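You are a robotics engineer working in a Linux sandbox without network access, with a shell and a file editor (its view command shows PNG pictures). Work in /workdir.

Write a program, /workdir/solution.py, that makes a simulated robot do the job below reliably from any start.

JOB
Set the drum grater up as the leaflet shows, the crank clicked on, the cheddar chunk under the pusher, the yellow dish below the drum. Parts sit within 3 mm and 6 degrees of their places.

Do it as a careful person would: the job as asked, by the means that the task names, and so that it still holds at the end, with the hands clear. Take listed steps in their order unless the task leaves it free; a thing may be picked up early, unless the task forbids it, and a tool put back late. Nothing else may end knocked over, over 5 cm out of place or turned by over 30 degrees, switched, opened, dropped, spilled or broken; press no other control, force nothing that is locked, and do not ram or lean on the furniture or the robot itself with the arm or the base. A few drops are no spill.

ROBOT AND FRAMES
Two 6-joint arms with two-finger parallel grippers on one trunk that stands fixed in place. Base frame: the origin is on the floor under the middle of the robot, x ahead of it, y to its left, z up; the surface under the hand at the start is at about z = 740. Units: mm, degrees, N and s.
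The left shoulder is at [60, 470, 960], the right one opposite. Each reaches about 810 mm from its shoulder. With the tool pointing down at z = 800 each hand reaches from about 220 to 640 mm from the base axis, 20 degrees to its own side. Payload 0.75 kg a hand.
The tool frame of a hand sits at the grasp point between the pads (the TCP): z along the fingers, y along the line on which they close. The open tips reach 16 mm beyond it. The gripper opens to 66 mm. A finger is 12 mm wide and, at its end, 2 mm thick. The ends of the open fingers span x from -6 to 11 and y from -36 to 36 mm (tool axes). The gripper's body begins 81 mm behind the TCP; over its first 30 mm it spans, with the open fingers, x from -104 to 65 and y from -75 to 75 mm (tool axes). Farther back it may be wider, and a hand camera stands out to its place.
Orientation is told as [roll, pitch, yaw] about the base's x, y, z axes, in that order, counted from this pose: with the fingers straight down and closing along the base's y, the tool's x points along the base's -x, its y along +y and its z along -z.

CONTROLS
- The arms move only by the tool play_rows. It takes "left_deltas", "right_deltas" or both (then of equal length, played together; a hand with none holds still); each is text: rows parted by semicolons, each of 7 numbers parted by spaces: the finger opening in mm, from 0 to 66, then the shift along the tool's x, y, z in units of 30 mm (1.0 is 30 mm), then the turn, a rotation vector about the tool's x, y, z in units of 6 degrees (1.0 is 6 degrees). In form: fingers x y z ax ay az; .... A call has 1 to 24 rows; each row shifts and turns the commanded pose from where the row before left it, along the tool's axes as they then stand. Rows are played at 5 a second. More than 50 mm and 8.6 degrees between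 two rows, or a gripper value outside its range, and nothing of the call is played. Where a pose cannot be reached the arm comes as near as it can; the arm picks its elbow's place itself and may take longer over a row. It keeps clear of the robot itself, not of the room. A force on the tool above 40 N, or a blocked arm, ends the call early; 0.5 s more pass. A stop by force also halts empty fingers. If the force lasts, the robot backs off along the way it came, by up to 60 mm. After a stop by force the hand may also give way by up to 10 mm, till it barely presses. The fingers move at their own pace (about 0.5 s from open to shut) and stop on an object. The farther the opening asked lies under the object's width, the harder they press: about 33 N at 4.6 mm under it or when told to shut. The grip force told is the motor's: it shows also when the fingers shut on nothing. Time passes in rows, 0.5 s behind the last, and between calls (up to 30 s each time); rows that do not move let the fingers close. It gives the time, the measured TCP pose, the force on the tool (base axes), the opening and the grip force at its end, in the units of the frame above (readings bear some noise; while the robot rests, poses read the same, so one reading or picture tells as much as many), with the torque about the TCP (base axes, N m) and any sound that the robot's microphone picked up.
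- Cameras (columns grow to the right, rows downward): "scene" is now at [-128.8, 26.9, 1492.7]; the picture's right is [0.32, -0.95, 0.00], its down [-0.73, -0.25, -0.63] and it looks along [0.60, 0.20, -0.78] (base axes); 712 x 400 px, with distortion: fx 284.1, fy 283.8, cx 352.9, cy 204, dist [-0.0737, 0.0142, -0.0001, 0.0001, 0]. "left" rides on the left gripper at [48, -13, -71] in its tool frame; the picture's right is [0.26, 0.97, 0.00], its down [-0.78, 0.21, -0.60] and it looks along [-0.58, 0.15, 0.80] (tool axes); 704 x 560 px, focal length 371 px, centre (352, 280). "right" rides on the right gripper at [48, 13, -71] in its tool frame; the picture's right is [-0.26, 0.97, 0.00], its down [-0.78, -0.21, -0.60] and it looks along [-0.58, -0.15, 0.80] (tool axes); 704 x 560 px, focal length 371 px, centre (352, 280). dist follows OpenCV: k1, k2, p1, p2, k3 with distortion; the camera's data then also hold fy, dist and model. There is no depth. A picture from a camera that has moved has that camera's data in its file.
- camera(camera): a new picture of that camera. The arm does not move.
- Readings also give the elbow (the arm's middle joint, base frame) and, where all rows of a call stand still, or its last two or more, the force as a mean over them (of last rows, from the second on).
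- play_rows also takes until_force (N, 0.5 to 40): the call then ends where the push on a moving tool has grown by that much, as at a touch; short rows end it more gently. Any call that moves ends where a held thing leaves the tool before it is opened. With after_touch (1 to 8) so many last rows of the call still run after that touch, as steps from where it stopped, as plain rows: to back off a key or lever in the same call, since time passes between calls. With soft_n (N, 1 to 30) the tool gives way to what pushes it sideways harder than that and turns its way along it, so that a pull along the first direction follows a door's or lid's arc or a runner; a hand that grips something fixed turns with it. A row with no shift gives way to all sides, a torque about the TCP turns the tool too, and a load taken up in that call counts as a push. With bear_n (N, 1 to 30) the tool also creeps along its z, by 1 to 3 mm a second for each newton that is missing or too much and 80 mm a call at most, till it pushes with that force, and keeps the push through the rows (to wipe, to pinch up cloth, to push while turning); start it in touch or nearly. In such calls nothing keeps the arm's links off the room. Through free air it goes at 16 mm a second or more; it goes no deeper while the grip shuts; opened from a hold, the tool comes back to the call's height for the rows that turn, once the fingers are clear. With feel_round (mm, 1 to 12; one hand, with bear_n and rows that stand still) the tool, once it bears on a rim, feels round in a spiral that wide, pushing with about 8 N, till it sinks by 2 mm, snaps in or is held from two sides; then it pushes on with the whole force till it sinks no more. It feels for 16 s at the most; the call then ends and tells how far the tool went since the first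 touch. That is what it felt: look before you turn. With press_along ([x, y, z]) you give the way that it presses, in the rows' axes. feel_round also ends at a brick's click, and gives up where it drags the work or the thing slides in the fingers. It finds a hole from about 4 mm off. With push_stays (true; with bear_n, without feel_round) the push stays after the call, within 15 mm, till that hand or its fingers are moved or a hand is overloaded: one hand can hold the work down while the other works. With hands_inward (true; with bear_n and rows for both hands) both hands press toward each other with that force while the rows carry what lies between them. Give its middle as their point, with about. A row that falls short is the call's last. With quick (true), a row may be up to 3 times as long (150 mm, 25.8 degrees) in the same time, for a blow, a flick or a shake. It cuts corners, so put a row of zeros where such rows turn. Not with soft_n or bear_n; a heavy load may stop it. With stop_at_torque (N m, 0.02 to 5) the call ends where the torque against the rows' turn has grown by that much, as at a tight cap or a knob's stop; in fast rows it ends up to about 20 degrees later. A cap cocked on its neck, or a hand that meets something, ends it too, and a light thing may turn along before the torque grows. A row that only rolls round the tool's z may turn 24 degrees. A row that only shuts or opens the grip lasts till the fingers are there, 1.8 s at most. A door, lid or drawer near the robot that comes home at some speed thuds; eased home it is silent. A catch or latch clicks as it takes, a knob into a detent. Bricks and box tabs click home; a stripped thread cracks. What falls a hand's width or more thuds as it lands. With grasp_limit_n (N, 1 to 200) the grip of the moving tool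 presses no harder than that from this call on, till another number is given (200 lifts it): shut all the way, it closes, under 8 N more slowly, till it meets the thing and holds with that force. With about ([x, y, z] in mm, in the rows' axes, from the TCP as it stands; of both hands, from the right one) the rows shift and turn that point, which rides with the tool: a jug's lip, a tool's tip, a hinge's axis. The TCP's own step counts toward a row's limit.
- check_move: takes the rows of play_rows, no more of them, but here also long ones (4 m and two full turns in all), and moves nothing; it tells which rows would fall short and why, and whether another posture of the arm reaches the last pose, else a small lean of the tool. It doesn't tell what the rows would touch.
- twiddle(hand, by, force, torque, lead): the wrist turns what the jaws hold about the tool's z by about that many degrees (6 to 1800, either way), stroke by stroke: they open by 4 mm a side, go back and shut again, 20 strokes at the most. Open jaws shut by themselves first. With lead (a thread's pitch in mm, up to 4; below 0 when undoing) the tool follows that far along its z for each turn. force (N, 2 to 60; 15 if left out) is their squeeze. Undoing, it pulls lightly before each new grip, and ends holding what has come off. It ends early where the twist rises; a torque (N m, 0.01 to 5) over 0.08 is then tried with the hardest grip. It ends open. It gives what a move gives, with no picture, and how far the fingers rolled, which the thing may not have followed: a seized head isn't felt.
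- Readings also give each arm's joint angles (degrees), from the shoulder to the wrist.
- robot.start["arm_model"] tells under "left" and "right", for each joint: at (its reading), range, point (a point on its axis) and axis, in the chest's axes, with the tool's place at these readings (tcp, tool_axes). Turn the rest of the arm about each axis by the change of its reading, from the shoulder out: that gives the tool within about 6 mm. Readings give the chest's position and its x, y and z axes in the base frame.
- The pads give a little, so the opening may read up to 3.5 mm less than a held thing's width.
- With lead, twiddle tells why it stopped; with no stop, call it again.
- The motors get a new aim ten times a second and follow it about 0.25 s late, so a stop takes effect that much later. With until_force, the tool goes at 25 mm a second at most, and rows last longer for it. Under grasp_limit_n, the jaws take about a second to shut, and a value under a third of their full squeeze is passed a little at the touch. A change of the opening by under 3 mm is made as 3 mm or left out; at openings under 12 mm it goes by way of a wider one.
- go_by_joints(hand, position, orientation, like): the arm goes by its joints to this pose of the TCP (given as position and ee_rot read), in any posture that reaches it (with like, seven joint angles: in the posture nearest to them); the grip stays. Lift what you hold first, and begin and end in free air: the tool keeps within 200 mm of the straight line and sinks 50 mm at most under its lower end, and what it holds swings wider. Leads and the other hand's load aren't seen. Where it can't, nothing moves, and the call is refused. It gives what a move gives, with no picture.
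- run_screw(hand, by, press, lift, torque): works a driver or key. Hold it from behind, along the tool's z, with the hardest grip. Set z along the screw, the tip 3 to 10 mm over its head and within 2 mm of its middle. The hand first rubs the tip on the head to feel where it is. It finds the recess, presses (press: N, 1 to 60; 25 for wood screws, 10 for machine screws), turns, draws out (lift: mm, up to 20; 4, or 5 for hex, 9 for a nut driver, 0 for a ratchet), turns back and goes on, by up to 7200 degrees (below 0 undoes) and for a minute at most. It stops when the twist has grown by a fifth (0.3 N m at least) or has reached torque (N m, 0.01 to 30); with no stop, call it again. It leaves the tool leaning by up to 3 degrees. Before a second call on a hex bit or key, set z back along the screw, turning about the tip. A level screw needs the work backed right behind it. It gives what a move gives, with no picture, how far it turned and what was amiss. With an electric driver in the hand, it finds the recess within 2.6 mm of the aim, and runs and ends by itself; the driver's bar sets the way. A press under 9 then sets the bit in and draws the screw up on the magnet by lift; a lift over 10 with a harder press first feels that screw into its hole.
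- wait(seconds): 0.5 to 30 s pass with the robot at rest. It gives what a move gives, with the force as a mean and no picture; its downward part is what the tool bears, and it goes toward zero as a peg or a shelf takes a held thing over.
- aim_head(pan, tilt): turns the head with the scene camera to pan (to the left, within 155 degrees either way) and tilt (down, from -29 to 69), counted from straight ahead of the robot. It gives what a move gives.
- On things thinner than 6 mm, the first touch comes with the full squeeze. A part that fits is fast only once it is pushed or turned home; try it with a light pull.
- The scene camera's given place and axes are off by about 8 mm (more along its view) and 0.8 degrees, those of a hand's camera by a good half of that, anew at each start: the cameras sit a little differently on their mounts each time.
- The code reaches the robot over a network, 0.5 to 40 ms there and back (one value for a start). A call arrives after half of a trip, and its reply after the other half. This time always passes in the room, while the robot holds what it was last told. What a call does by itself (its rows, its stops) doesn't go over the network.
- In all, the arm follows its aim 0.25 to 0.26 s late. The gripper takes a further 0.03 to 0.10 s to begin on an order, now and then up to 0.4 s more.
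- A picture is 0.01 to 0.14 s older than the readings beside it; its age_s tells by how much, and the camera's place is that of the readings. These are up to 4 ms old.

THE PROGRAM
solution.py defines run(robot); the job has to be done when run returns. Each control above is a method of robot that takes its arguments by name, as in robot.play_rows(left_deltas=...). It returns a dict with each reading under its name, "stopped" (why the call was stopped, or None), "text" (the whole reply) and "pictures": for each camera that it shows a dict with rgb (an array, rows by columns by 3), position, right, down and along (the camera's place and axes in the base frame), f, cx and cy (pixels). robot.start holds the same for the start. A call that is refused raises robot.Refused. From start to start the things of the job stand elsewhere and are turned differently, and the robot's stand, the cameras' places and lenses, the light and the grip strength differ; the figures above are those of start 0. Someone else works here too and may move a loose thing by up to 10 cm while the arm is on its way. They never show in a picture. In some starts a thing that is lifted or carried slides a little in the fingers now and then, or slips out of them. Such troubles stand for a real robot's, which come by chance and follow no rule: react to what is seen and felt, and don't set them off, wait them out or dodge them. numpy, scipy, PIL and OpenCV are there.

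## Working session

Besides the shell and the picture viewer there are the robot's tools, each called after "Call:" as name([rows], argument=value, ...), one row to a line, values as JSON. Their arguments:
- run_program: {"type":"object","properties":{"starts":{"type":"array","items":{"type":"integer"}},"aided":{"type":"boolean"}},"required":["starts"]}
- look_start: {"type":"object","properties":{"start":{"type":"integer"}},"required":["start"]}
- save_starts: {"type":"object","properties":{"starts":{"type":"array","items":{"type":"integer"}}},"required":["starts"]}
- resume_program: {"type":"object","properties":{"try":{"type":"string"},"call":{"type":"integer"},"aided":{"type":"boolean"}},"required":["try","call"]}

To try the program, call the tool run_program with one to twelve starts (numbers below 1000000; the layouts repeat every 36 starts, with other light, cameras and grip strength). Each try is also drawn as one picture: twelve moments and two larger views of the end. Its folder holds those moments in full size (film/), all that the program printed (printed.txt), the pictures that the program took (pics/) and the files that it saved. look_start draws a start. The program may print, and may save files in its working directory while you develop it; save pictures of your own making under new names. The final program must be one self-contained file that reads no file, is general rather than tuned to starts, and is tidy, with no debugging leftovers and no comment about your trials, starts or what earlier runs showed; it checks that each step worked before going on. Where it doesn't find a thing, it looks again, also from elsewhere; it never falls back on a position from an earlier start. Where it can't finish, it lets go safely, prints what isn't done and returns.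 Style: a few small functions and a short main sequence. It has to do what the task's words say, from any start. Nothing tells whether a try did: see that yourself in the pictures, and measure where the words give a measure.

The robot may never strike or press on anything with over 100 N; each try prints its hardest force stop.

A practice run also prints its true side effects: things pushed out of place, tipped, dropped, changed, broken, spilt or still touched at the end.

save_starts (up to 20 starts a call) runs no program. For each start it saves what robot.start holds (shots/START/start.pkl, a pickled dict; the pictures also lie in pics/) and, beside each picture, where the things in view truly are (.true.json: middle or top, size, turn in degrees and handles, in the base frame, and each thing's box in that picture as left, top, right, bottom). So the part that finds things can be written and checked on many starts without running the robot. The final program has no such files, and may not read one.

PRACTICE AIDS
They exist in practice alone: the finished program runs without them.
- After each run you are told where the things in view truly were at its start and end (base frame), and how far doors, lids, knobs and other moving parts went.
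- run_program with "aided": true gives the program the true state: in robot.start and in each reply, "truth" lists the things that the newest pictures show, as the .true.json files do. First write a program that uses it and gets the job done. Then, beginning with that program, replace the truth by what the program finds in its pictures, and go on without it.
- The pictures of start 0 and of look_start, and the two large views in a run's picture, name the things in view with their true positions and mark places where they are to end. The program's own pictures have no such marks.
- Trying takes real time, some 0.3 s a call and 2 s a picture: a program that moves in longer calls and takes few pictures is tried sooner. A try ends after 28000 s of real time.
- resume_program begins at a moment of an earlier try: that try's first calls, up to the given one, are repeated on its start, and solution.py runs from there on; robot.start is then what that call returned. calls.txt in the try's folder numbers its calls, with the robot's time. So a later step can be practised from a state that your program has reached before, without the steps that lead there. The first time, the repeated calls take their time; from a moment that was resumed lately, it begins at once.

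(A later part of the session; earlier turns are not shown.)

```bash
cd /workdir && cat src/k_skills.py
```

```text
# --------------------------------------------------------------------------------------------------------------- skills

GRIP = {"cheddar": 4}
SEEN = 0.45


def look(rig, camera, *first):
    """Takes a picture and fits all parts to it; gives the quality of each fit."""
    picture = rig.picture(camera)
    return {name: rig.world.track(name, picture) for name in dict.fromkeys([*first, *rig.world.parts])}


def watch(rig, side, points, *names, unlike=(), sweep=()):
    """Looks at some points with a free hand, from other sides too, till it has made out the named parts."""
    unlike, missing = list(unlike), set(names)
    rig.arms[side].opening = OPEN
    for _ in range(3):
        rig.travel(side, viewpoint(rig.world, side, points, 150, unlike, sweep))
        fits = look(rig, side, *names)
        missing -= {name for name in names if (fits[name] or 0) >= SEEN}
        if not missing:
            return
        unlike.append(rig.world.sight(side, points))
    raise Trouble(f"cannot make out the {' and the '.join(missing)}")


def read_turn(rig, name, points, unlike):
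    """Looks closely at the points that tell a part's look-alike poses apart, till one of these leads clearly."""
    world, pictures, unlike = rig.world, [], list(unlike)
    side = "left" if points[:, 1].mean() + 3 * (points[:, 1].mean() - world.points(name, 100)[:, 1].mean()) > 0 else "right"
    park(rig, other(side))
    for _ in range(3):
        watch(rig, side, points, name if name in world.loose else SEATS[name].host, unlike=unlike)
        pictures.append(rig.newest)
        if world.best_turn(name, pictures) > 15:
            break
        unlike.append(world.sight(side, points))
    world.loosen(name, [0.5, 0.5, 1.5, 0, 0, 3])
    for picture in world.replay(pictures):
        world.track(name, picture)


def pinch(rig, name, side, grasp, force=None):
    """Comes at a part and shuts the fingers on it."""
    world = rig.world
    rig.arms[side].opening = grasp.opening
    rig.travel(side, world.joints_for(side, world.pose(name) @ grasp.pose @ shift(z=-STANDOFF)))
    if name in world.loose:
        world.set_down(name)
    for distance in (22, 8):
        quality = look(rig, side, name)[name]
        if quality is not None and quality < SEEN - 0.05:
            raise Trouble(f"the {name} is not where it was")
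        rig.grasps[side] = grasp
        rig.slide(side, world.pose(name) @ grasp.pose @ shift(z=-distance))
    rig.settle(side, world.pose(name) @ grasp.pose, 1.5, 3)
    rig.grip(side, 0, grasp_limit_n=force or GRIP.get(name, 200))
    if not -6 < world.gaps[side] - grasp.width < 3 + 0.5 * abs(grasp.skew):
        raise Trouble(f"the fingers missed the {name}")


def withdraw(rig, side):
    rig.grip(side, rig.grasps.pop(side).opening)
    rig.slide(side, rig.world.pose(side) @ shift(z=-STANDOFF))


def check_hold(rig, side):
    """Finds out how a part now sits in the fingers; gives whether that is still much as before."""
    world, name = rig.world, rig.world.held_by(side)
    before, picture = world.pose(side, name) @ PADS, rig.picture(side)
    if world.gaps[side] > rig.grasps[side].width - 7:
        for slide in (1, 4, 8):
            trial = deepcopy(world)
            trial.loosen(name, [slide, 0.2, slide, 0.5, 2.5 * slide, 0.5], world.pose(side) @ PADS)
            quality = trial.track(name, picture)
            if quality is None or quality > 0.56 - 0.015 * slide:
                world.adopt(trial)
                return max(apart(world.pose(side, name) @ PADS, before)) < 5
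        if world.gaps[side] > 5:
            raise Trouble(f"cannot see how the {name} sits in the fingers")
    world.forget(name)
    raise Trouble(f"the {name} slipped out")


def pick(rig, name, side, grasp):
    """Takes a part up; gives whether it sits in the fingers as planned."""
    world, lift = rig.world, rig.world.way_out(name)
    park(rig, other(side))
    pinch(rig, name, side, grasp)
    world.take(name, side, grasp)
    rig.slide(side, shift(*lift) @ world.pose(side))
    return check_hold(rig, side) and not grasp.skew


def carry(rig, side, pose):
    """Brings the held part to a pose; gives whether it has stayed put in the fingers."""
    rig.travel(side, rig.world.joints_for(side, rig.world.tool_for(side, pose)))
    return check_hold(rig, side)


def put_down(rig, side, pose):
    world, name = rig.world, rig.world.held_by(side)
    if not carry(rig, side, shift(*UP) @ pose):
        raise Trouble(f"the {name} slid in the fingers")
    rig.slide(side, world.tool_for(side, shift(z=7) @ pose))
    rig.slide(side, world.tool_for(side, shift(z=-1) @ pose), 3, free=False)
    world.set_down(name)
    withdraw(rig, side)
    look(rig, side, name)


def set_aside(rig, name, ghosts):
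    """Puts a part, held or not, where it is out of the way and easy to take."""
    move = plan_aside(rig.world, name, ghosts, rig.held(name))
    if not rig.held(name) and not pick(rig, name, move.side, move.grasp):
        move = plan_aside(rig.world, name, ghosts, rig.held(name))
    put_down(rig, move.side, move.pose)


def fetch(rig, name, sides=SIDES):
    """Brings a part before its seat with one of these hands, taking it anew on the table as often as needed."""
    world, seat = rig.world, SEATS[name]
    poses = seat_poses(name, seat)
    for _ in range(8):
        host, held = world.pose(seat.host), rig.held(name)
        off = apart((host @ poses)[:, None], stack_on(world.pose("base"))[name] @ SYMMETRIES[name])[1].min(1)
        costs = np.minimum(off / 5, 2) + np.array([[0 if side in sides else np.inf] for side in SIDES])
        move = plan_transfer(world, name, host @ poses, host[:3, :3] @ seat.entry, costs, held)
        if not held and not pick(rig, name, move.side, move.grasp):
            continue
        if move.index >= len(poses):
            put_down(rig, move.side, move.pose)
        elif carry(rig, move.side, world.pose(seat.host) @ shift(*seat.entry) @ poses[move.index]):
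            return Fitting(rig, name, move.side, replace(seat, pose=poses[move.index]))
    raise Trouble(f"cannot get a good hold of the {name}")


@dataclass
class Fitting:
    """A part in a hand, on its way into its seat; as its backing, the other hand may hold the host against it."""
    rig: Rig
    name: str
    side: str
    seat: Seat
    backing: "Fitting" = None

    def tool(self, gap, aside=0):
        """Where the tool is when the part is that far out of its seat."""
        world, seat = self.rig.world, self.seat
        offsets = np.multiply.outer(gap, seat.out) + aside
        return world.tool_for(self.side, world.pose(seat.host) @ shift(*offsets.T) @ seat.pose)

    def gap(self):
        return (self.rig.world.pose(self.name, self.seat.host) - self.seat.pose)[:3, 3] @ self.seat.out

    def mouth(self):
        """Points on the part and on its host where the two are nearest."""
        ours, theirs = (self.rig.world.points(name, 1500) for name in (self.name, self.seat.host))
        distances = cdist(ours, theirs)
        return np.r_[ours[np.argsort(distances.min(1))[:60]], theirs[np.argsort(distances.min(0))[:60]]]

    def line_up(self):
        """Holds the part just short of its seat and looks at both with both hands."""
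        rig, names = self.rig, (self.seat.host, self.name)
        rig.slide(self.side, self.tool(self.seat.depth + 9))
        points, home = self.mouth(), self.tool(0)
        watch(rig, other(self.side), points, *names, unlike=[rig.world.sight(self.side, points)],
              sweep=[home, home @ shift(z=-STANDOFF)])
        look(rig, self.side, *names)

    def row(self, q, push, aside=0, relax=False):
        """The row to a posture in which the hand pushes the part's leading end toward its seat, and aside."""
        world, seat = self.rig.world, self.seat
        force = world.pose(seat.host)[:3, :3] @ (aside - np.multiply(push, seat.out))
        tip = world.pose(self.name, self.side) @ shift(z=110 * (self.name == "drum"))
        return self.rig.arms[self.side].row(q, relax, force, tip[:3, 3])

    def brace(self, pushes):
        return [self.row(self.rig.arms[self.side].goal, push, relax=True) for push in pushes]

    def stroke(self, end, force):
        """Moves the part in to this gap; with a force, it also presses on and feels round in a spiral."""
        spread = np.r_[np.zeros(4), np.linspace(0.2, 1, 16 if force else 0), np.zeros(3)]
        rows = np.arange(len(spread))
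        phase, pushes = RANDOM.uniform(0, 7) + 1.1 * rows, force * np.interp(rows, [2, 6, 21, 22], [0, 1, 1, 0.4])
        spiral = np.c_[np.cos(phase), np.sin(phase), 0 * phase] @ self.seat.pose[:3, :3].T * spread[:, None]
        path = self.rig.world.joints_for(self.side, self.tool(np.interp(rows, [-1, 3], [self.gap(), end]), 2.5 * spiral))
        lines = {self.side: list(map(self.row, path, pushes, 0.25 * force * spiral, rows == rows[-1]))}
        if self.backing:
            lines[self.backing.side] = self.backing.brace(pushes * (rows < rows[-1]))
        self.rig.play(lines)

    def work_in(self):
        """Goes in stroke by stroke till the part is home or stuck; gives the gap that is left."""
        rig, depth, stalls = self.rig, self.seat.depth, 0
        rig.slide(self.side, self.tool(depth + 2.5), 2.5)
        rig.settle(self.side, self.tool(depth + 2.5), 1, 3)
        while (before := self.gap()) > 1 and stalls < 3 and not rig.clicked:
            self.stroke(max(before - 5, -1), (0, 2.5, 5)[stalls])
            gained = before - self.gap()
            stalls = 0 if gained > 3 else stalls + (gained < 1.2 or not stalls)
        check_hold(rig, self.side)
        return self.gap()

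    def draw_out(self):
        self.rig.slide(self.side, self.tool(self.seat.depth + 9), 3, free=False)
        self.rig.world.shake()

    def insert(self, within=2.5):
        """Works the part in; where it catches, draws it out and takes a new look."""
        rig, helper = self.rig, other(self.side)
        rig.clicked = False
        for attempt in range(8):
            if self.work_in() < within or rig.clicked:
                return
            self.draw_out()
            if attempt % 2 and not self.backing:
                self.line_up()
            else:
                for camera in (helper, self.side):
                    look(rig, camera, self.seat.host, self.name)
        raise Trouble(f"the {self.name} does not go in")

    def let_go(self):
        self.rig.world.shake()
        self.rig.world.seat(self.name, self.seat if len(self.seat.spins) > 1 else SEATS[self.name])
        withdraw(self.rig, self.side)


def check_seat(rig, name, side):
    """Sees, with the other hand and with the one that has let it go, that a part sits in its seat."""
    world, host = rig.world, SEATS[name].host
    world.loosen(name, [0, 0, 4, 0, 0, 0])
    fits = [look(rig, camera, host, name)[name] or 0 for camera in (other(side), side)]
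    if max(fits) < SEEN + 0.1:
        watch(rig, side, world.points(name, 100), host, name)
    if not world.sits(name):
        raise Trouble(f"the {name} does not sit right")
```

```bash
cd /workdir && cat src/m_steps.py src/z_main.py src/j_survey.py
```

```text
# ---------------------------------------------------------------------------------------------------------------- steps

KNOB = shift(68.2, 0, 37)
HANGING = SEATS["drum"].pose @ SEATS["crank"].pose


def fit(rig, name):
    fitting = fetch(rig, name)
    fitting.line_up()
    fitting.insert()
    fitting.let_go()
    check_seat(rig, name, fitting.side)


def fit_housing(rig, name):
    """Makes sure which end of the housing is the open one, and sets it on the column."""
    housing = rig.world.pose(name)
    ends = placed(housing, grid([-41, 41], np.arange(-18, 19, 6), np.arange(37, 74, 6)))
    read_turn(rig, name, ends, housing[:3, 1:3].T)
    fit(rig, name)


def read_shaft(rig):
    drum = rig.world.pose("drum")
    read_turn(rig, "drum", placed(drum, grid([-5, 0, 5], [-5, 0, 5], [111])), drum[:3, :2].T)


def fit_drum(rig, name):
    """Sees how the square shaft stands, so that the crank can hang down, and slides the drum in."""
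    read_shaft(rig)
    fit(rig, name)


def hold_drum(rig, busy):
    """Pinches the drum's rim with the hand that is not busy."""
    world, grasps = rig.world, grasps_of("drum")
    move = plan_guide(world, "drum", grasps[grasps.seats], world.pose("drum")[None, None], np.zeros(1), busy)
    seat = world.nearest_seat("drum")
    pinch(rig, "drum", move.side, move.grasp)
    world.take("drum", move.side, move.grasp)
    world.shake()
    world.hold_to("drum", "housing", seat.pose, [0.5, 0.5, 2, 0.5, 0.5, 5])
    look(rig, move.side, "drum")
    return Fitting(rig, "drum", move.side, seat)


def press_together(rig, *fittings):
    """Presses the crank and the drum toward each other, harder and harder, till the crank clicks."""
    force = 2
    while not rig.clicked and force < 42:
        force += 5
        rig.play({fitting.side: fitting.brace(force + np.array([-3, -1, 0, 0, 0])) for fitting in fittings})
    rig.play({fitting.side: fitting.brace(np.linspace(force, 0, 6)) for fitting in fittings})
    if not rig.clicked:
        raise Trouble("the crank did not click")


def click_crank(rig, name):
    """Sets the crank on the drum's shaft and presses it home against the other hand."""
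    read_shaft(rig)
    crank = fetch(rig, name, [shaft_side(rig.world.pose("base"))])
    crank.line_up()
    crank.backing = hold_drum(rig, crank.side)
    look(rig, crank.side, "housing", "drum", name)
    crank.insert(within=6)
    press_together(rig, crank, crank.backing)
    crank.let_go()
    crank.backing.let_go()
    check_seat(rig, name, crank.side)


def crank_angle(world):
    """How far the crank is from hanging straight down."""
    turned = inv(HANGING) @ world.pose("crank", "housing")
    return np.degrees(np.arctan2(turned[1, 0], turned[0, 0]))


def turn_crank(rig):
    """Leads the knob round, loosely held, till the crank hangs down."""
    world, angle = rig.world, crank_angle(rig.world)

    def knob_at(angles):
        return world.pose("housing") @ HANGING @ turn(z=angles) @ KNOB @ turn(z=-angles)

    grasps = approaches(round_pinches(np.eye(4), 22, 7))
    ways = np.linspace([angle, angle - 360 * np.sign(angle)], 0, 7).T
    move = plan_guide(world, "crank", grasps[grasps.pose[:, 2, 2] < -0.4], knob_at(ways), abs(ways[:, 0]) / 30)
    side, start = move.side, ways[move.index, 0]
    park(rig, other(side))
    pinch(rig, "crank", side, replace(move.grasp, pose=world.pose("room", "crank") @ knob_at(angle) @ move.grasp.pose), 5)
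    rig.follow(side, world.joints_for(side, knob_at(np.linspace(start, 0, int(abs(start) / 4) + 3)) @ move.grasp.pose), False)
    world.frames["drum"].rest = world.frames["drum"].rest @ turn(z=-angle)
    world.shake()
    withdraw(rig, side)
    watch(rig, side, world.points("crank", 100), "housing", "crank")


STEPS = {"housing": fit_housing, "drum": fit_drum, "crank": click_crank}


def empty_hand(rig, side):
    """Lets go of what a hand holds: in its seat if it is home, else on the table."""
    world, name = rig.world, rig.world.held_by(side)
    if name is None:
        return withdraw(rig, side)
    if name == "base":
        return release_base(rig, side)
    with suppress(Trouble):
        check_hold(rig, side)
    if world.held_by(side) is None:
        return withdraw(rig, side)
    fitting = Fitting(rig, name, side, world.nearest_seat(name))
    if apart(fitting.tool(fitting.gap()), world.pose(side))[0] < 10:
        if fitting.gap() < 2.5 and (name != "crank" or rig.clicked):
            return fitting.let_go()
        if fitting.gap() < fitting.seat.depth + 9:
            fitting.draw_out()
    set_aside(rig, name, stack_on(world.pose("base")).items())


def empty_hands(rig):
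    for side in sorted(rig.grasps, key=lambda side: rig.world.held_by(side) != "drum"):
        empty_hand(rig, side)
        park(rig, side)


def finished(world):
    return not world.undone and abs(crank_angle(world)) <= 3


def assemble(rig):
    """Takes the leaflet's steps that are left, in their order."""
    world = rig.world
    for _ in range(24):
        if world.sits("crank") and abs(crank_angle(world)) > 3:
            turn_crank(rig)
        elif not world.undone:
            return
        else:
            name = world.undone[0]
            try:
                STEPS.get(name, fit)(rig, name)
            except Stuck:
                empty_hands(rig)
                stack = stack_on(world.pose("base"))
                places = [world.points(name, 50).mean(0), stack[name][:3, 3]]
                make_room(rig, stack.items(), neighbours(world, places, [name]) + [name] * (name in world.loose))
    raise Trouble("the steps do not come to an end")


# ----------------------------------------------------------------------------------------------------------------- main

def give_up(rig):
    """Lets go of whatever the hands hold, takes them clear and tells what is not done."""
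    with suppress(Trouble):
        empty_hands(rig)
        park(rig, *SIDES)
    print("Not done:", ", ".join(rig.world.undone) or "the last check")


def set_up_grater(rig):
    """Looks the table over and does what is left to do, till a look shows the job done; gives whether it did."""
    for _ in range(16):
        try:
            empty_hands(rig)
            survey(rig)
            if finished(rig.world):
                return True
            if not rig.world.sits("column"):
                prepare(rig)
            assemble(rig)
        except Trouble as trouble:
            print(f"Looking again: {trouble}.")
    return False


def run(robot):
    rig = Rig(robot)
    for side in SIDES:
        rig.world.calibrate_mount(side, rig.picture(side, robot.start["pictures"][side]))
    if not set_up_grater(rig):
        give_up(rig)
# --------------------------------------------------------------------------------------------------------------- survey

OVERVIEWS = {"left": [[-46, -22, 129, 13, 65, 29], [-42, 25, 75, 2, 36, 124], [7, -4, 111, -34, 47, -148]],
             "right": [[32, 0, 94, 0, 88, -54], [53, 34, 56, -15, 51, -140], [2, 0, 120, 69, 48, 95]]}


def park(rig, *sides):
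    for side in sorted(sides, key=lambda side: -rig.world.pose(side)[1, 3] * SIDES[side]):
        if np.abs(rig.world.joints[side] - PARK[side]).max() > 5:
            rig.travel(side, PARK[side])


def clear_posture(world, side, q, scatter):
    """A posture well clear of everything, as near to q as may be after scattering it by so many degrees."""
    spreads = np.linspace(scatter, scatter + 10, 200)[:, None] * [1, 0.7, 0.7, 2, 1.3, 4]
    options = q + spreads * RANDOM.standard_normal(spreads.shape)
    room = Obstacles(world, (), other(side)).clearance(world.balls(side, options, OPEN), BALL_ROOM)
    return options[np.argmax(np.minimum(room, 20) * (joint_room(options) > 8))]


def overview(rig, scatter):
    """Pictures of the whole table from the head and from above with both hands."""
    park(rig, *SIDES)
    rig.read(rig.robot.aim_head(pan=4 + RANDOM.uniform(-scatter, scatter), tilt=50))
    pictures = [rig.picture("scene")]
    for side, postures in OVERVIEWS.items():
        rig.arms[side].opening = OPEN
        for q in postures:
            rig.travel(side, clear_posture(rig.world, side, q, scatter))
            pictures.append(rig.picture(side))
        park(rig, side)
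    return pictures


def survey(rig):
    """Finds all parts, looking again from other places for those that it misses."""
    for scatter in (0, 6, 9):
        missing = Survey(rig.world, overview(rig, scatter)).find_parts()
        if not missing:
            return
    raise Trouble(f"cannot find the {' and the '.join(missing)}")
```

```bash
cd /workdir && cat src/f_world.py src/l_site.py
```

```text
# ---------------------------------------------------------------------------------------------------------------- world

WOBBLE = np.array([0.35, 0.35, 0.35, 0.12, 0.12, 0.12])
MODEL_ERROR = np.diag(np.square([0.12, 0.12, 0.12, 0.2, 0.2, 0.2]))
PADS = shift(3, 0, 8)
UP = np.array([0, 0, 40.0])
ON_TABLE = np.array([1e3, 1e3, 0.2, 0.2, 0.2, 1e3])


class World(Belief):
    """The belief about the arms, the cameras and the parts, and how pictures correct it.

    Fixtures are points on all other things; till these have been seen, a lid over the table stands in for them.
    """

    def __init__(self):
        super().__init__()
        self.joints, self.gaps, self.parts, self.margins = {}, {}, [], None
        self.fixtures = np.r_[grid(np.arange(220, 680, 15), np.arange(-500, 700, 15), TABLE + 125),
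                              grid(680, np.arange(-500, 700, 15), TABLE + np.arange(0, 280, 15))]
        self.put("scene camera", "room", np.eye(4), [5, 5, 9, 0.6, 0.6, 0.6])
        for side in SIDES:
            self.put(f"{side} 0", "room", SHOULDERS[side], [4, 4, 4, 0.4, 0.4, 0.4])
            for joint, sigma in enumerate((0.5, 0.6, 0.7, 2.7, 2.7, 2.7)):
                self.put(f"{side} {joint + 1}", f"{side} {joint}", np.eye(4), sigma * JOINT_AXES[joint])
            self.put(side, f"{side} 6", FLANGE, WOBBLE)
            self.put(f"{side} camera", side, MOUNTS[side], [3, 3, 5.5, 0.3, 0.3, 0.3])

    def set_arms(self, joints, gaps):
        for side, q in joints.items():
            travel = norm(q - self.joints.get(side, q))
            self.fade(side, np.exp(-travel / 12), WOBBLE)
            for joint, step in enumerate(joint_steps(q)):
                self.frames[f"{side} {joint + 1}"].rest = step
        self.joints, self.gaps = {**self.joints, **joints}, {**self.gaps, **gaps}

    def replay(self, pictures):
        """Goes through earlier pictures with the arms set as they then were."""
        now = self.joints, self.gaps
        for picture in pictures:
            self.set_arms(picture.joints, picture.gaps)
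            yield picture
        self.set_arms(*now)

    def offsets(self, side):
        """True joint angles less their readings."""
        return (log6(np.array([self.frames[f"{side} {joint + 1}"].error for joint in range(6)])) * JOINT_AXES).sum(1)

    def joints_for(self, side, tool):
        """What the joints read when the tool truly is at this pose."""
        return inverse(inv(self.pose(f"{side} 0")) @ tool @ inv(self.frames[side].error)) - self.offsets(side)

    def tool_at(self, side, q):
        return self.pose(f"{side} 0") @ forward(q + self.offsets(side)) @ self.frames[side].error

    def balls(self, side, q=None, gap=None):
        q, gap = self.joints[side] if q is None else q, self.gaps[side] if gap is None else gap
        return placed(self.pose(f"{side} 0"), arm_balls(q + self.offsets(side), gap))

    def held_by(self, side):
        return next((name for name in self.parts if self.frames[name].parent == side), None)

    def add_part(self, name, pose, sigma):
        self.put(name, "room", pose, sigma)
        self.parts = [part for part in SHAPES if part in self.parts or part == name]

    def forget(self, name):
        """Drops a part, and those that sat on it, from what is known."""
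        self.parts = [part for part in self.parts if part not in self.borne_by(name)]

    def adopt(self, trial):
        vars(self).update(vars(trial))

    def borne_by(self, name):
        """A part and all that sit on it."""
        return [name] + [part for child in self.parts if self.frames[child].parent == name for part in self.borne_by(child)]

    @property
    def loose(self):
        return [name for name in SEATS if name in self.parts and self.frames[name].parent == "room"]

    @property
    def undone(self):
        return [name for name in SEATS if not self.sits(name)]

    def nearest_seat(self, name):
        """A part's seat, in the one of its like turns that the part is nearest to; the drum may have any turn."""
        seat, now = SEATS[name], self.pose(name, SEATS[name].host)
        poses = seat.pose @ turn(z=np.arange(0, 360, 0.5)) if name == "drum" else seat_poses(name, seat)
        return replace(seat, pose=poses[apart(now, poses)[1].argmin()])

    def sits(self, name):
        seat = SEATS[name]
        if name not in self.parts or self.frames[name].parent != seat.host:
            return False
        return abs((self.pose(name, seat.host) - seat.pose)[:3, 3] @ seat.out) < 2.5

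    def way_out(self, name):
        """The shift that frees a part from the table or from its seat."""
        if self.frames[name].parent == "room":
            return UP * (name != "base")
        seat = SEATS[name]
        return self.pose(seat.host)[:3, :3] @ seat.out * (seat.depth + 15)

    def points(self, name, count):
        return placed(self.pose(name), SHAPES[name].surface[0][:count])

    def sight(self, side, points):
        return unit(points.mean(0) - self.pose(f"{side} camera")[:3, 3])

    def tool_for(self, side, pose):
        """Where a tool is when the part that it holds is at this pose."""
        return pose @ self.pose(side, self.held_by(side))

    def take(self, name, side, grasp):
        """The shut fingers have centred the part between their pads."""
        pads = self.pose(side) @ PADS
        self.attach(name, side)
        self.loosen(name, [0.7, 3, 0.7, 2, 1.5, 2], pads)
        self.hold_to(name, side, inv(grasp.pose), [1e3, 0.4, 1e3, 1, 1e3, 1], pads)
        pivot = shift(*pads[:3, 3])
        local = self.pose("room", name) @ pivot
        self.move(name, local @ turn(z=0.7 * grasp.skew) @ inv(local))
        self.loosen(name, [0, 0, 0, 0, 0, 0.45 * grasp.skew], pivot)

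    def seat(self, name, seat):
        self.put(name, seat.host, seat.pose, seat.play)

    def shake(self):
        """Allows for what a hand's work on the grater may have shifted."""
        self.loosen("base", [0.7, 0.7, 0, 0, 0, 0.4])
        for name in self.parts:
            if self.frames[name].parent in SHAPES:
                self.fade(name, 0.6, SEATS[name].play)

    def set_down(self, name):
        """The part has been let go on the table and has settled in its nearest rest."""
        self.attach(name, "room")
        self.loosen(name, [2, 2, 2, 2, 2, 2], shift(*placed(self.pose(name), SHAPES[name].centre[None])[0]))
        self.stand(name)

    def stand(self, name):
        pose, shape = self.pose(name), SHAPES[name]
        ups = (rests_of(name)[:, None] @ SYMMETRIES[name])[..., 2, :3].reshape(-1, 3)
        up = pose[:3, :3] @ ups[np.argmax(ups @ pose[2, :3])]
        if name == "drum" and abs(pose[2, 2]) < 0.7:
            up = unit([0, 0, 1] - pose[2, 2] * pose[:3, 2])
        centre = shift(*placed(pose, shape.centre[None])[0])
        level = centre @ turn(*np.degrees(np.cross(up, [0, 0, 1]))) @ inv(centre) @ pose
        level[2, 3] += TABLE - placed(level, shape.corners)[:, 2].min()
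        self.hold_to(name, "room", level, ON_TABLE * (4 if name == "crank" else 1), centre)

    def unhidden(self, points, camera, but=None, eye=None):
        """Which points, given in the camera's frame, nothing hides from it; eye is its pose if that is to be another."""
        room = inv(self.pose(camera) if eye is None else eye)
        faces, hidden, bulky = [], np.zeros(len(points), bool), BALL_RADII > 12
        for side in SIDES:
            own = camera.startswith(side)
            faces.append(placed(self.pose(side, camera) if own else room @ self.pose(side), fingers(self.gaps[side], 1.5).faces))
            if not own:
                hidden |= behind_balls(points, placed(room, self.balls(side)[bulky]), BALL_RADII[bulky] + 6)
        for name in self.parts:
            shape, view = SHAPES[name], room @ self.pose(name)
            in_line = norm(np.cross(unit(points), placed(view, shape.centre[None])), axis=1) < shape.radius
            if name not in (but, "chute") and in_line.any():
                faces.append(placed(view, shape.faces))
        return ~hidden & ~behind_faces(points, np.concatenate(faces))

    def edges_in(self, picture, name, view, count):
        """Points on the edges that a picture should show of a part at the pose view; of one in its seat, few will do."""
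        points, directions = outline(SHAPES[name], view, count * (6 if self.frames[name].parent in SHAPES else 1))
        seen = placed(view, points)
        keep = np.flatnonzero(picture.covers(seen) & self.unhidden(seen, picture.camera, name))
        if len(keep) and np.ptp(picture.project(seen[keep]), axis=0).max() < 20:
            keep = keep[:0]
        return points[keep], directions[keep]

    def track(self, name, picture, least=0.4):
        """Fits a part to a picture and learns from a good fit; gives the fit's quality, or None if little of it shows."""
        view, jacobian, cov = self.relative(name, picture.camera)
        cov, twist = cov + MODEL_ERROR, np.zeros(6)
        points, directions = self.edges_in(picture, name, view, 160)
        if len(points) < 30:
            return None
        points, directions = (values[::len(points) // 160 + 1] for values in (points, directions))
        pull = pixel_jacobian(picture, view, points, picture.edge_pixels(view, points, directions)[1])
        if np.mean((pull @ cov * pull).sum(1)) > 2 ** 2:
            twist = search_twist(lambda steps, wide: picture.edge_support(view @ steps, points, directions, wide).mean(1), cov)
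        points, directions = self.edges_in(picture, name, view @ se3(twist), 400)
        if len(points) < 70:
            return None
        twist, after, quality = fit_edges(picture, view, points, directions, cov, twist)
        if quality >= least:
            self.fuse(jacobian, cov, twist, after)
        return quality

    def best_turn(self, name, pictures):
        """Turns a part to the one of its look-alike poses whose edges the pictures show best; gives the lead it has."""
        turns, votes = LOOKALIKES[name], 0
        for picture in self.replay(pictures):
            views = self.pose(name, picture.camera) @ turns
            seen = [self.edges_in(picture, name, view, 600) for view in views]
            votes += np.array([(picture.edge_support(view, *edges, False) - 0.25).sum() for view, edges in zip(views, seen)])
        self.move(name, turns[votes.argmax()])
        return votes.max() - np.median(votes)

    def calibrate_mount(self, side, picture):
        """Learns where a hand's camera sits from the outline of the fingers."""
        view, jacobian, cov = self.relative(side, picture.camera)
        cov = cov + np.diag(np.square([0.5, 0.5, 0.5, 0.3, 0.3, 0.3]))
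        points, directions = outline(fingers(self.gaps[side]), view, 700, creases=False)
        keep = (points[:, 2] > -42) & picture.covers(placed(view, points))
        points, directions = points[keep], directions[keep]
        black = cv2.erode(picture.rgb.max(2), np.ones((9, 9)))[None] < 70

        def score(steps, wide):
            support = picture.edge_support(view @ steps, points[::3], directions[::3], wide)
            return (support * picture.read(black, 0, picture.project(placed(view @ steps, points[::3])))).mean(1)

        twist, after, quality = fit_edges(picture, view, points, directions, cov, search_twist(score, cov, 8000))
        if quality > 0.3:
            self.fuse(jacobian, cov, twist, after)
        return quality


# ----------------------------------------------------------------------------------------------------------------- site

FOOTPRINT = SHAPES["base"].corners[SHAPES["base"].corners[:, 2] == 0]


def shaft_side(base):
    """The hand on whose side the drum's shaft will stand out."""
    return "left" if base[1, 0] > 0 else "right"


def ghosts_before(name, base):
    """The parts that the grater consists of when it is this part's turn."""
    stack = list(stack_on(base).items())
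    return stack[:[part for part, _ in stack].index(name)]


def site_cost(world, base):
    """How hard the hardest of the steps that are left would be with the base at this pose."""
    stack, worst, shaft = stack_on(base), 0, list(SIDES).index(shaft_side(base))
    for name in world.undone:
        grasps, entry = grasps_of(name), stack[SEATS[name].host][:3, :3] @ SEATS[name].entry
        obstacles = Obstacles(world, world.parts, ghosts=ghosts_before(name, base))
        costs = grasp_costs(world, obstacles, grasps[grasps.seats], stack[name][None], entry).min((1, 2))
        worst = max(worst, {"crank": costs[shaft], "drum": costs[1 - shaft]}.get(name, costs.min()))
    return worst


def choose_way(world):
    """Poses that lead the base by a short way to a site where both hands can work well; just its own if that will do."""
    now = world.pose("base")
    if site_cost(world, now) < 2.5:
        return now[None]
    yaw, shares = np.degrees(np.arctan2(now[1, 0], now[0, 0])), np.linspace(0, 1, 9)
    fixtures, ways = cKDTree(world.fixtures), []
    parts = {name: cKDTree(world.points(name, 200)[:, :2]) for name in world.loose}
    for x, y, heading in grid([400, 425, 450, 475], [-40, -10, 20, 50], [-105, -90, -75, 75, 90, 105]):
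        step = (shift(x, y) @ turn(z=heading) @ shift(-40) - now)[:2, 3]
        swing = (heading - yaw + 180) % 360 - 180
        for power in (1, 2.5):
            way = shift(*np.outer(step, 1 - (1 - shares) ** power)) @ now @ turn(z=swing * shares ** power)
            feet = placed(way, FOOTPRINT)
            room = np.minimum(fixtures.query(feet)[0], world.margins[top_cells(feet)]).min(1)
            if room.min() >= min(20, room[0] - 1):
                met = sum(tree.query(feet[..., :2])[0].min() < 25 for tree in parts.values())
                ways.append((norm(step) / 100 + abs(swing) / 60 + met + abs(abs(heading) - 90) / 40, way))
    tried = []
    for _, way in sorted(ways, key=lambda entry: entry[0])[:24]:
        tried.append((site_cost(world, way[-1]), way))
        if tried[-1][0] < 1.8:
            break
    return min(tried, key=lambda entry: entry[0], default=(0, now[None]))[1]


def in_the_way(world, name, way):
    """Whether a part lies where the base passes or the grater grows, or will be hard to reach behind that."""
    ghosts = ghosts_before(name, way[-1])
    swept = np.concatenate([placed(pose, SHAPES[part].surface[0][:1500]) for part, pose in ghosts[1:] + [("base", at) for at in way]])
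    if len(way) > 1 and cKDTree(swept).query(world.points(name, 300))[0].min() < 20:
        return True
    now, later = (first_grasps(world, name, obstacles, None)[1].min()
                  for obstacles in (Obstacles(world, [name]), Obstacles(world, world.parts, ghosts=ghosts)))
    return later > now + 1.5


def drag(rig, way):
    """Pinches the base by its socket and leads it over the table, as far along the way as one hold allows."""
    world, stops = rig.world, np.arange(1, len(way))
    grasps, costs = first_grasps(world, "base", Obstacles(world, ["base"]), None)
    ways = way[np.minimum(np.arange(len(way)), stops[:, None])]
    move = plan_guide(world, "base", grasps[np.isfinite(costs).any(0)], ways, -1.5 * stops)
    park(rig, other(move.side))
    pinch(rig, "base", move.side, move.grasp)
    world.take("base", move.side, move.grasp)
    rig.follow(move.side, spaced(world.joints_for(move.side, way[:stops[move.index] + 1] @ move.grasp.pose), 0.25))
    release_base(rig, move.side)
    watch(rig, move.side, world.points("base", 100), "base")


def release_base(rig, side):
    rig.follow(side, [rig.world.joints[side]])
    rig.world.attach("base", "room")
    rig.world.loosen("base", [4, 4, 4, 4, 4, 8])
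    rig.world.stand("base")
    withdraw(rig, side)


def make_room(rig, ghosts, names):
    """Sets aside the first of these parts that a hand can take; gives its name."""
    for name in names:
        try:
            set_aside(rig, name, ghosts)
            return name
        except Stuck as stuck:
            if rig.grasps:
                raise Trouble(stuck) from stuck
    raise Stuck("cannot make room")


def neighbours(world, places, but=()):
    """The loose parts near some places, the nearest first."""
    distances = {name: cdist(world.points(name, 50), places).min() for name in world.loose if name not in but}
    return [name for name in sorted(distances, key=distances.get) if distances[name] < 170]


def prepare(rig):
    """Brings the base to a good site, and the parts that would be in the way or out of reach to better places."""
    world, way, moved = rig.world, choose_way(rig.world), []
    for _ in range(20):
        ghosts = [*stack_on(way[-1]).items(), *(("base", pose) for pose in way)]
        blockers = [name for name in world.loose if name not in moved and in_the_way(world, name, way)]
        if not blockers and len(way) == 1:
            return
        try:
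            if blockers:
                moved.append(make_room(rig, ghosts, blockers))
            else:
                drag(rig, way)
                way, moved = choose_way(world), []
        except Stuck:
            places = [world.points(name, 50).mean(0) for name in blockers or ["base"]]
            moved.append(make_room(rig, ghosts, neighbours(world, places, moved + blockers)))
    raise Trouble("cannot bring the base to a good site")
```

```bash
cd /workdir && cat src/e_vision.py src/g_finding.py
```

```text
# --------------------------------------------------------------------------------------------------------------- vision

DIRECTIONS = 8


def edge_layers(normals):
    return np.rint(np.arctan2(normals[..., 1], normals[..., 0]) * DIRECTIONS / np.pi).astype(int) % DIRECTIONS


class Picture:
    """A picture without distortion, and what stood between its camera and the parts."""

    def __init__(self, camera, shot, joints, gaps):
        self.camera, self.joints, self.gaps = camera, joints, gaps
        rgb, self.f, self.centre = shot["rgb"], shot["f"], np.array([shot["cx"], shot["cy"]]) - 0.5
        if "dist" in shot:
            lens = np.array([[self.f, 0, self.centre[0]], [0, shot["fy"], self.centre[1]], [0, 0, 1]])
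            self.f, self.centre = 1.5 * self.f, 1.5 * self.centre
            ideal = np.array([[self.f, 0, self.centre[0]], [0, self.f, self.centre[1]], [0, 0, 1]])
            size = (rgb.shape[1] * 3 // 2, rgb.shape[0] * 3 // 2)
            maps = cv2.initUndistortRectifyMap(lens, np.array(shot["dist"]), None, ideal, size, cv2.CV_32FC1)
            rgb = cv2.remap(rgb, *maps, cv2.INTER_CUBIC)
        self.rgb, self.size = rgb, np.array(rgb.shape[1::-1])

    @cached_property
    def tones(self):
        """Brightness and two colour differences, all logarithmic."""
        logs = np.log(cv2.GaussianBlur(self.rgb.astype(np.float32), (0, 0), 0.7) + 25)
        return cv2.transform(logs, np.array([[1 / 3, 1 / 3, 1 / 3], [1, 0, -1], [-0.58, 1.16, -0.58]]))

    @cached_property
    def edge_maps(self):
        """How clearly an edge of each direction passes near each pixel, with a narrow and a wide tolerance."""
        gx, gy = (cv2.Sobel(self.tones, cv2.CV_32F, *order, scale=1 / 8) for order in ((1, 0), (0, 1)))
        xx, xy, yy = (cv2.transform(a * b, np.ones((1, 3))) for a, b in ((gx, gx), (gx, gy), (gy, gy)))
        angles = np.arange(DIRECTIONS) * np.pi / DIRECTIONS
        slopes = [np.sqrt(np.abs(xx * c * c + 2 * xy * c * s + yy * s * s))
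                  for c, s in zip(np.cos(angles).tolist(), np.sin(angles).tolist())]
        edges = [np.maximum(slope - 1.5 * slopes[k - DIRECTIONS // 2] - 0.008, 0) for k, slope in enumerate(slopes)]
        edges = [edge / (edge + 0.02) for edge in edges]
        return [np.array([cv2.GaussianBlur(cv2.dilate(edge, np.ones((size, size))), (0, 0), blur) for edge in edges])
                for size, blur in ((1, 1), (5, 2.5))]

    def project(self, points):
        return points[..., :2] / np.maximum(points[..., 2:], 5) * self.f + self.centre

    def covers(self, points):
        pixels = self.project(points)
        return (points[..., 2] > 20) & (pixels > 4).all(-1) & (pixels < self.size - 5).all(-1)

    def edge_pixels(self, view, points, directions):
        """Where edge points fall in the picture, and the edges' normals there."""
        pixels = self.project(placed(view, points))
        along = unit(self.project(placed(view, points + 0.1 * directions)) - pixels)
        return pixels, along[..., ::-1] * [-1, 1]

    def index(self, layers, pixels):
        """Where pixels lie in a flattened stack of maps of the picture's size."""
        return np.clip(np.rint(pixels), 0, self.size - 1).astype(int) @ [1, self.size[0]] + layers * self.size.prod()

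    def read(self, maps, layers, pixels):
        return maps.reshape(-1, *maps.shape[3:])[self.index(layers, pixels)]

    def edge_support(self, views, points, directions, wide):
        pixels, normals = self.edge_pixels(views, points, directions)
        return self.read(self.edge_maps[wide], edge_layers(normals), pixels)

    def nearest_edges(self, pixels, normals, reach):
        """Offset along each normal to the edge that suits best, and how clear that edge is."""
        steps = np.arange(-np.ceil(reach) - 1.5, np.ceil(reach) + 1.6, 0.5)
        lines = pixels[:, None] + normals[:, None] * steps[:, None]
        beside = (normals[:, ::-1] * [-1.5, 1.5])[:, None]
        tones = sum(cv2.remap(self.tones, (lines + k * beside).astype(np.float32), None, cv2.INTER_LINEAR,
                              borderMode=cv2.BORDER_REPLICATE) for k in (-1, 0, 1)) / 3
        slope = norm(tones[:, 3:] - tones[:, :-3], axis=2)
        before, here, after, offsets = slope[:, :-2], slope[:, 1:-1], slope[:, 2:], steps[2:-3] + 0.25
        merit = (here > before) * (here >= after) * here / (here + 0.06) * np.exp(-2 * (offsets / reach) ** 2)
        best = np.arange(len(pixels)), merit.argmax(1)
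        nudge = 0.25 * (before - after)[best] / np.minimum((before - 2 * here + after)[best], -1e-6)
        return offsets[best[1]] + np.clip(nudge, -0.5, 0.5), np.clip((here[best] - 0.02) / 0.06, 0, 1) * (merit[best] > 0)


def behind_faces(points, faces):
    """Which points lie behind any of the triangles, all in the camera's frame."""
    normals = np.cross(faces[:, 1] - faces[:, 0], faces[:, 2] - faces[:, 0])
    depths = (normals * faces[:, 0]).sum(1)
    faces, normals, depths = (a[depths < 0].astype(np.float32) for a in (faces, normals, depths))
    nearer = (points - unit(points)).astype(np.float32)
    covered = nearer @ normals.T < depths
    for k in range(3):
        covered &= nearer @ np.cross(faces[:, k - 1], faces[:, k]).T <= 0
    return covered.any(1)


def behind_balls(points, centres, radii):
    along = unit(points) @ centres.T
    return ((along > 0) & (along < norm(points, axis=1)[:, None]) & ((centres ** 2).sum(1) - along ** 2 < radii ** 2)).any(1)


def outline(shape, view, count, creases=True):
    """About count points on the edges that a camera sees of a shape at the pose view, and the edges' directions."""
    ends, faces, crease = shape.edges
    front = (shape.normals * (inv(view)[:3, 3] - shape.faces[:, 0])).sum(1) > 0
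    ends = ends[(front[faces].sum(1) == 1) | (creases & crease & front[faces].any(1))]
    rays = unit(placed(view, ends))
    lengths = norm(rays[:, 1] - rays[:, 0], axis=1) + 1e-9
    marks = (np.arange(count) + 0.5) / count * lengths.sum()
    index = np.searchsorted(lengths.cumsum(), marks)
    spans = ends[index, 1] - ends[index, 0]
    points = ends[index, 1] - spans * ((lengths.cumsum()[index] - marks) / lengths[index])[:, None]
    seen = ~behind_faces(placed(view, points), placed(view, shape.faces))
    return points[seen], unit(spans[seen])


def pixel_jacobian(picture, view, points, normals):
    """How far edge points move along their normals with a twist of their shape."""
    seen = placed(view, points)
    pull = np.c_[normals, -(normals * seen[:, :2]).sum(1) / seen[:, 2]] * picture.f / seen[:, 2:] @ view[:3, :3]
    return np.c_[pull, np.radians(np.cross(points, pull))]


def search_twist(score, cov, count=1500):
    """The twist with the best score among those that the covariance allows, by ever narrower sampling."""
    root, mean, spread = np.linalg.cholesky(cov), np.zeros(6), 1.3 * np.eye(6)
    for stage in range(7):
        draws = mean + RANDOM.standard_normal((count if stage == 0 else 400, 6)) @ spread.T
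        merit = 60 * score(se3(draws @ root.T), stage < 4) - 0.5 * (draws ** 2).sum(1)
        best = draws[np.argsort(-merit)[:20]]
        mean = best[:1 if stage < 2 else 5].mean(0)
        spread = np.linalg.cholesky(0.7 * np.cov(best.T) + 0.05 * spread @ spread.T)
    return root @ mean


def fit_edges(picture, view, points, directions, cov, twist):
    """Refines a twist till the edge points lie on edges; gives it, its covariance and the share of points that do."""
    scale = picture.f / np.median(placed(view, points)[:, 2])
    slack = np.hypot(0.45, 0.22 * scale)
    for reach in (3 + 3 * slack, 2 + 2 * slack, 1.5 + 1.5 * slack):
        now = view @ se3(twist)
        pixels, normals = picture.edge_pixels(now, points, directions)
        offsets, clarity = picture.nearest_edges(pixels, normals, reach)
        jacobian, step = pixel_jacobian(picture, now, points, normals), np.zeros(6)
        for _ in range(4):
            misses = offsets - jacobian @ step
            weighted = jacobian.T * clarity / (1 + (misses / (0.3 * reach)) ** 2) / (slack ** 2 * max(len(points) / 14, 4))
            after = inv(weighted @ jacobian + inv(cov))
            step = after @ (weighted @ offsets - solve(cov, twist))
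        twist = twist + step
    return twist, after, np.mean(np.sqrt(clarity) * (np.abs(offsets - jacobian @ step) < 1.8 * slack))


# -------------------------------------------------------------------------------------------------------------- finding

COLOURS = {  # mean and spread of a picture's tones, counted from those of the table
    "wood": ((-0.05, -0.02, 0), (0.3, 0.14, 0.03)), "any": ((-0.5, -0.1, -0.05), (0.8, 0.6, 0.25)),
    "teal": ((-0.3, -1.05, 0.25), (0.5, 0.35, 0.13)), "yellow": ((-0.15, 0.45, 0.27), (0.4, 0.25, 0.1)),
    "orange": ((-0.25, 0.6, 0.17), (0.5, 0.35, 0.1)), "white": ((0.15, -0.45, -0.055), (0.4, 0.25, 0.03)),
    "steel": ((-0.3, -0.13, -0.04), (0.3, 0.2, 0.035)), "clear": ((-0.3, -0.33, 0), (0.3, 0.17, 0.035))}
SIGHTS = (turn(z=137.508 * np.arange(200)) @ turn(y=np.degrees(np.arccos(np.linspace(-0.995, 0.995, 200)))))
CELL = 6
TOP_X, TOP_Y = np.arange(200, 860, CELL), np.arange(-420, 620, CELL)
TOP = grid(TOP_X, TOP_Y, TABLE)
FOUND = 0.5
SEARCH_ORDER = "base", "housing", "dish", "drum", "cheddar", "pusher", "column", "crank", "chute"


@cache
def aspects(name):
    """For each line of sight to a part: points on its edges, their directions, points on its faces, their colours."""
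    shape, found = SHAPES[name], []
    surface, faces = (values[:250] for values in shape.surface)
    colours = np.array([list(COLOURS).index(colour) for colour in shape.colours[faces]])
    for view in inv(shift(*shape.centre) @ SIGHTS @ shift(z=-300 - 3 * shape.radius)):
        points, directions = outline(shape, view, 120)
        edges = np.linspace(0, len(points) - 1, 44).astype(int)
        spots = np.resize(np.flatnonzero(~behind_faces(placed(view, surface), placed(view, shape.faces))), 20)
        found.append((points[edges], directions[edges], surface[spots], colours[spots]))
    return [np.array(values) for values in zip(*found)]


def turned_rests(name):
    """A part's rests at all the turns about the vertical in which it looks different."""
    poses = []
    for rest in rests_of(name):
        period = 360 / (rest[2, :3] @ SYMMETRIES[name][:, :3, :3] @ rest[2, :3] > 0.99).sum()
        count = round(period / min(700 / SHAPES[name].radius, 15))
        poses.append(turn(z=np.arange(count) * period / count) @ rest)
    return poses


def top_cells(points):
    """Which of the places on the table's top lie under the points."""
    x, y = (np.clip(np.rint((points[..., k] - marks[0]) / CELL), 0, len(marks) - 1) for k, marks in enumerate((TOP_X, TOP_Y)))
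    return (x * len(TOP_Y) + y).astype(int)


def pooled(results):
    """Weighted mean of the values from several views, drawn toward zero where few of them count."""
    return sum(values * weights for values, weights in results) / (sum(weights for _, weights in results) + 0.5)


def spread_out(points, costs, count, spacing):
    """The cheapest points that keep some distance from each other."""
    chosen = []
    while len(chosen) < count and np.isfinite(costs).any():
        chosen.append(points[np.argmin(costs)])
        costs = np.where(norm(points - chosen[-1], axis=1) < spacing, np.inf, costs)
    return np.reshape(chosen, (-1, 3))


def table_edge(wood, inward):
    """How far each place lies inside the straight edge, facing about this way, that best parts wood from the rest."""
    depths = turn(z=inward + np.arange(-6, 6.1, 0.5))[:, :3, 0] @ TOP.T
    order = np.argsort(-depths)
    angle, rank = np.unravel_index(wood[order].cumsum(1).argmax(), order.shape)
    return depths[angle] - depths[angle, order[angle, rank]]


class View:
    """A picture of the table, with how well each pixel suits each colour and where the robot hides the table."""

    def __init__(self, world, picture):
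        self.picture, eye = picture, inv(world.pose(picture.camera))
        self.open = np.ones((1, *picture.rgb.shape[:2]), np.uint8)
        for side in SIDES:
            if picture.camera.startswith(side):
                for face in picture.project(placed(world.pose(side, picture.camera), fingers(world.gaps[side], 2.5).faces)):
                    cv2.fillConvexPoly(self.open[0], face.astype(np.int32), 0)
                continue
            for ball, radius in zip(placed(eye, world.balls(side)), BALL_RADII + 8):
                if ball[2] > 2 * radius:
                    cv2.circle(self.open[0], picture.project(ball).astype(int).tolist(), int(radius * picture.f / ball[2]), 0, -1)
        middle = placed(eye, grid(np.arange(300, 600, 10), np.arange(-170, 360, 10), TABLE))
        tones = picture.tones - np.median(picture.read(picture.tones[None], 0, picture.project(middle[self.shows(middle)])), 0)
        odds = np.array([np.exp(-0.5 * cv2.transform(np.square((tones - np.float32(mean)) / np.float32(spread)), np.ones((1, 3))))
                         / float(np.prod(spread)) for mean, spread in COLOURS.values()])
        odds[0] *= 3
        self.tints = odds / (odds[0] + odds[1] + odds * (np.arange(len(odds)) > 1)[:, None, None] + 1e-9)

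    def shows(self, points):
        return self.picture.covers(points) & (self.picture.read(self.open, 0, self.picture.project(points)) > 0)

    def blobs(self, name, points):
        """How much more the pixels at some points suit a part's colours than those round them, and whether they show."""
        tints = self.tints[[list(COLOURS).index(colour) for colour in set(SHAPES[name].colours)]].max(0)
        size = int(0.8 * SHAPES[name].radius * self.picture.f / np.median(points[:, 2]).clip(300))
        contrast = cv2.blur(tints, (size, size)) - cv2.blur(tints, (4 * size, 4 * size))
        return self.picture.read(contrast[None], 0, self.picture.project(points)), self.shows(points)

    def likeness(self, name, views, nudges):
        """How well a thing's edges and colours match at each pose with each nudge, and the share of it that shows."""
        picture, centres = self.picture, placed(views, SHAPES[name].centre[None])
        sights = np.einsum("nab,na->nb", views[:, :3, :3], centres[:, 0])
        points, directions, spots, colours = (values[(sights @ SIGHTS[:, :3, 2].T).argmax(1)] for values in aspects(name))
        steps = picture.project(centres + nudges) - picture.project(centres)

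        def matches(maps, layers, seen):
            shown = self.shows(seen)
            values = maps.take(picture.index(layers, picture.project(seen))[:, None]
                               + np.rint(steps).clip(-99, 99).astype(int) @ [[1], [picture.size[0]]], mode="clip")
            return (values @ shown[..., None])[..., 0] / (shown.sum(1, keepdims=True) + 1), shown.mean(1, keepdims=True)

        edges, share = matches(picture.edge_maps[1], edge_layers(picture.edge_pixels(views, points, directions)[1]),
                               placed(views, points))
        return edges + 0.5 * matches(self.tints, colours, placed(views, spots))[0], share


class Survey:
    """Pictures of the table from several places, and the search for things in them."""

    def __init__(self, world, pictures):
        self.world, self.leaflets = world, np.zeros((0, 4, 4))
        self.views = [View(world, picture) for picture in world.replay(pictures)]

    def eyes(self, count=None):
        """The first views, each with the room's pose in its camera."""
        pictures = self.world.replay([view.picture for view in self.views[:count]])
        return [(view, inv(self.world.pose(picture.camera))) for picture, view in zip(pictures, self.views)]

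    def vacant(self, points, margin=5):
        """Which points lie neither under a leaflet nor behind it."""
        across, behind, _ = placed(inv(self.leaflets), points).T
        return ((np.abs(across) > 210 + margin) | (behind < -margin)).all(-1)

    def track(self, world, name, count=None):
        """Fits a part to the first views and gives the mean quality, which is drawn down if few of them show it."""
        fits = [world.track(name, picture) for picture in world.replay([view.picture for view in self.views[:count]])]
        fits = [fit for fit in fits if fit is not None]
        return (sum(fits) + 0.15) / (len(fits) + 0.5)

    def guesses(self, name, eyes):
        """Poses on the table that are worth a trial: clear of known things, and where the colours stand out."""
        if name == "leaflet":
            feet = grid(np.arange(580, 820, 35), np.arange(-250, 900, 35), TABLE)
            return [shift(*feet[self.vacant(feet, 150)].T) @ turn(z=angle) for angle in np.arange(-130, -50, 2.5)]
        taken, batches = Obstacles(self.world, self.world.borne_by(name)), []
        for rests in turned_rests(name):
            centres = TOP + [0, 0, placed(rests[0], SHAPES[name].centre[None])[0, 2]]
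            hints = pooled([view.blobs(name, placed(eye, centres)) for view, eye in eyes])
            hints *= self.vacant(TOP) & (taken.rough[taken.cells(centres)] > 12)
            batches += [shift(*spot) @ rests for spot in spread_out(TOP, -hints, 20, 22)]
        return batches

    def candidates(self, name, count):
        """A few unlike poses in which a thing matches the first views best."""
        eyes, shape, nudges = self.eyes(count), SHAPES[name], grid(*[np.arange(-15, 16, 5)] * 2, 0)
        poses, scores, best = [], [], []
        for batch in self.guesses(name, eyes):
            merit = pooled([view.likeness(name, eye @ batch, nudges @ eye[:3, :3].T) for view, eye in eyes])
            poses.append(shift(*nudges[merit.argmax(1)].T) @ batch)
            scores.append(merit.max(1))
        poses, scores, probes = np.concatenate(poses), np.concatenate(scores), shape.centre + 0.5 * shape.radius * np.eye(3)
        least = 0.8 * scores.max()
        while len(best) < 5 and scores.max() > least:
            best.append(poses[scores.argmax()])
            for twin in placed(best[-1] @ SYMMETRIES[name], probes):
                scores[norm(placed(poses, probes) - twin, axis=2).max(1) < 8 + 0.2 * shape.radius] = 0
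        return best

    def locate(self, name, searched=None, checked=None, least=FOUND):
        """A copy of the world with a thing added where it fits best, or None; so many views are searched and checked."""
        best, spread = None, 15 if searched else 4
        for pose in self.candidates(name, searched):
            trial = deepcopy(self.world)
            trial.add_part(name, pose, [1] * 6)
            trial.loosen(name, [spread, spread, 1, 1, 1, 5], shift(*placed(pose, SHAPES[name].centre[None])[0]))
            trial.stand(name)
            quality = self.track(trial, name, checked)
            if quality > least:
                best, least = trial, quality
        return best

    def find_leaflets(self):
        self.leaflets = self.leaflets[:0]
        while len(self.leaflets) < 2 and (found := self.locate("leaflet", 1, 1)):
            self.leaflets = np.r_[self.leaflets, [found.pose("leaflet")]]

    def map_table(self):
        """Notes how far each place is from the table's edge, and what stands on the table besides the parts."""
        world, heights = self.world, np.array([0, 7, 15, 23, 31])
        cells = TOP + np.outer(heights, [0, 0, 1])[:, None]
        things = [(name, world.pose(name)) for name in world.parts] + [("leaflet", pose) for pose in self.leaflets]
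        shown = bare = 0
        for view, eye in self.eyes():
            picture, seen, clear = view.picture, placed(eye, cells), view.open.copy()
            for name, pose in things:
                hull = cv2.convexHull(picture.project(placed(eye @ pose, SHAPES[name].corners)).astype(np.int32))
                cv2.fillConvexPoly(clear[0], hull, 0)
                cv2.polylines(clear[0], [hull], True, 0, 9)
            counts = picture.covers(seen) & (picture.read(clear, 0, picture.project(seen)) > 0)
            shown, bare = shown + counts, bare + (counts & (picture.read(view.tints, 0, picture.project(seen)) > 0.4))
        wood, (x, y, _) = bare[0] - 0.75 * shown[0], TOP.T
        world.margins = np.minimum(table_edge(wood * ((x < 360) & (np.abs(y - 80) < 230)), 0),
                                   table_edge(wood * ((y < -100) & (np.abs(x - 470) < 180)), 90))
        clutter = cells[1:][(shown[1:] >= 3) & (bare[1:] == 0) & (world.margins > 20)]
        world.fixtures = np.concatenate([clutter, *placed(self.leaflets, SHAPES["leaflet"].surface[0][::2])])

    def confirm(self, name):
        """Sees whether a part still is where it was, and learns from it if so."""
        trial = deepcopy(self.world)
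        if trial.frames[name].parent == "room":
            trial.set_down(name)
        if there := self.track(trial, name) > FOUND:
            self.world.adopt(trial)
        return there

    def find_parts(self):
        """Confirms the known parts and searches for the others; gives those that are nowhere to be seen."""
        world = self.world
        self.find_leaflets()
        for name in SEARCH_ORDER:
            if name in world.parts and self.confirm(name):
                continue
            seated = name in world.parts and world.frames[name].parent != "room"
            found = self.locate(name, None if world.parts else 1, least=FOUND + 0.08 * seated)
            if found:
                world.adopt(found)
            elif name == "base":
                return [name]
            elif name in world.loose:
                world.forget(name)
        self.find_leaflets()
        self.map_table()
        return [name for name in SEARCH_ORDER if name not in world.parts]
```

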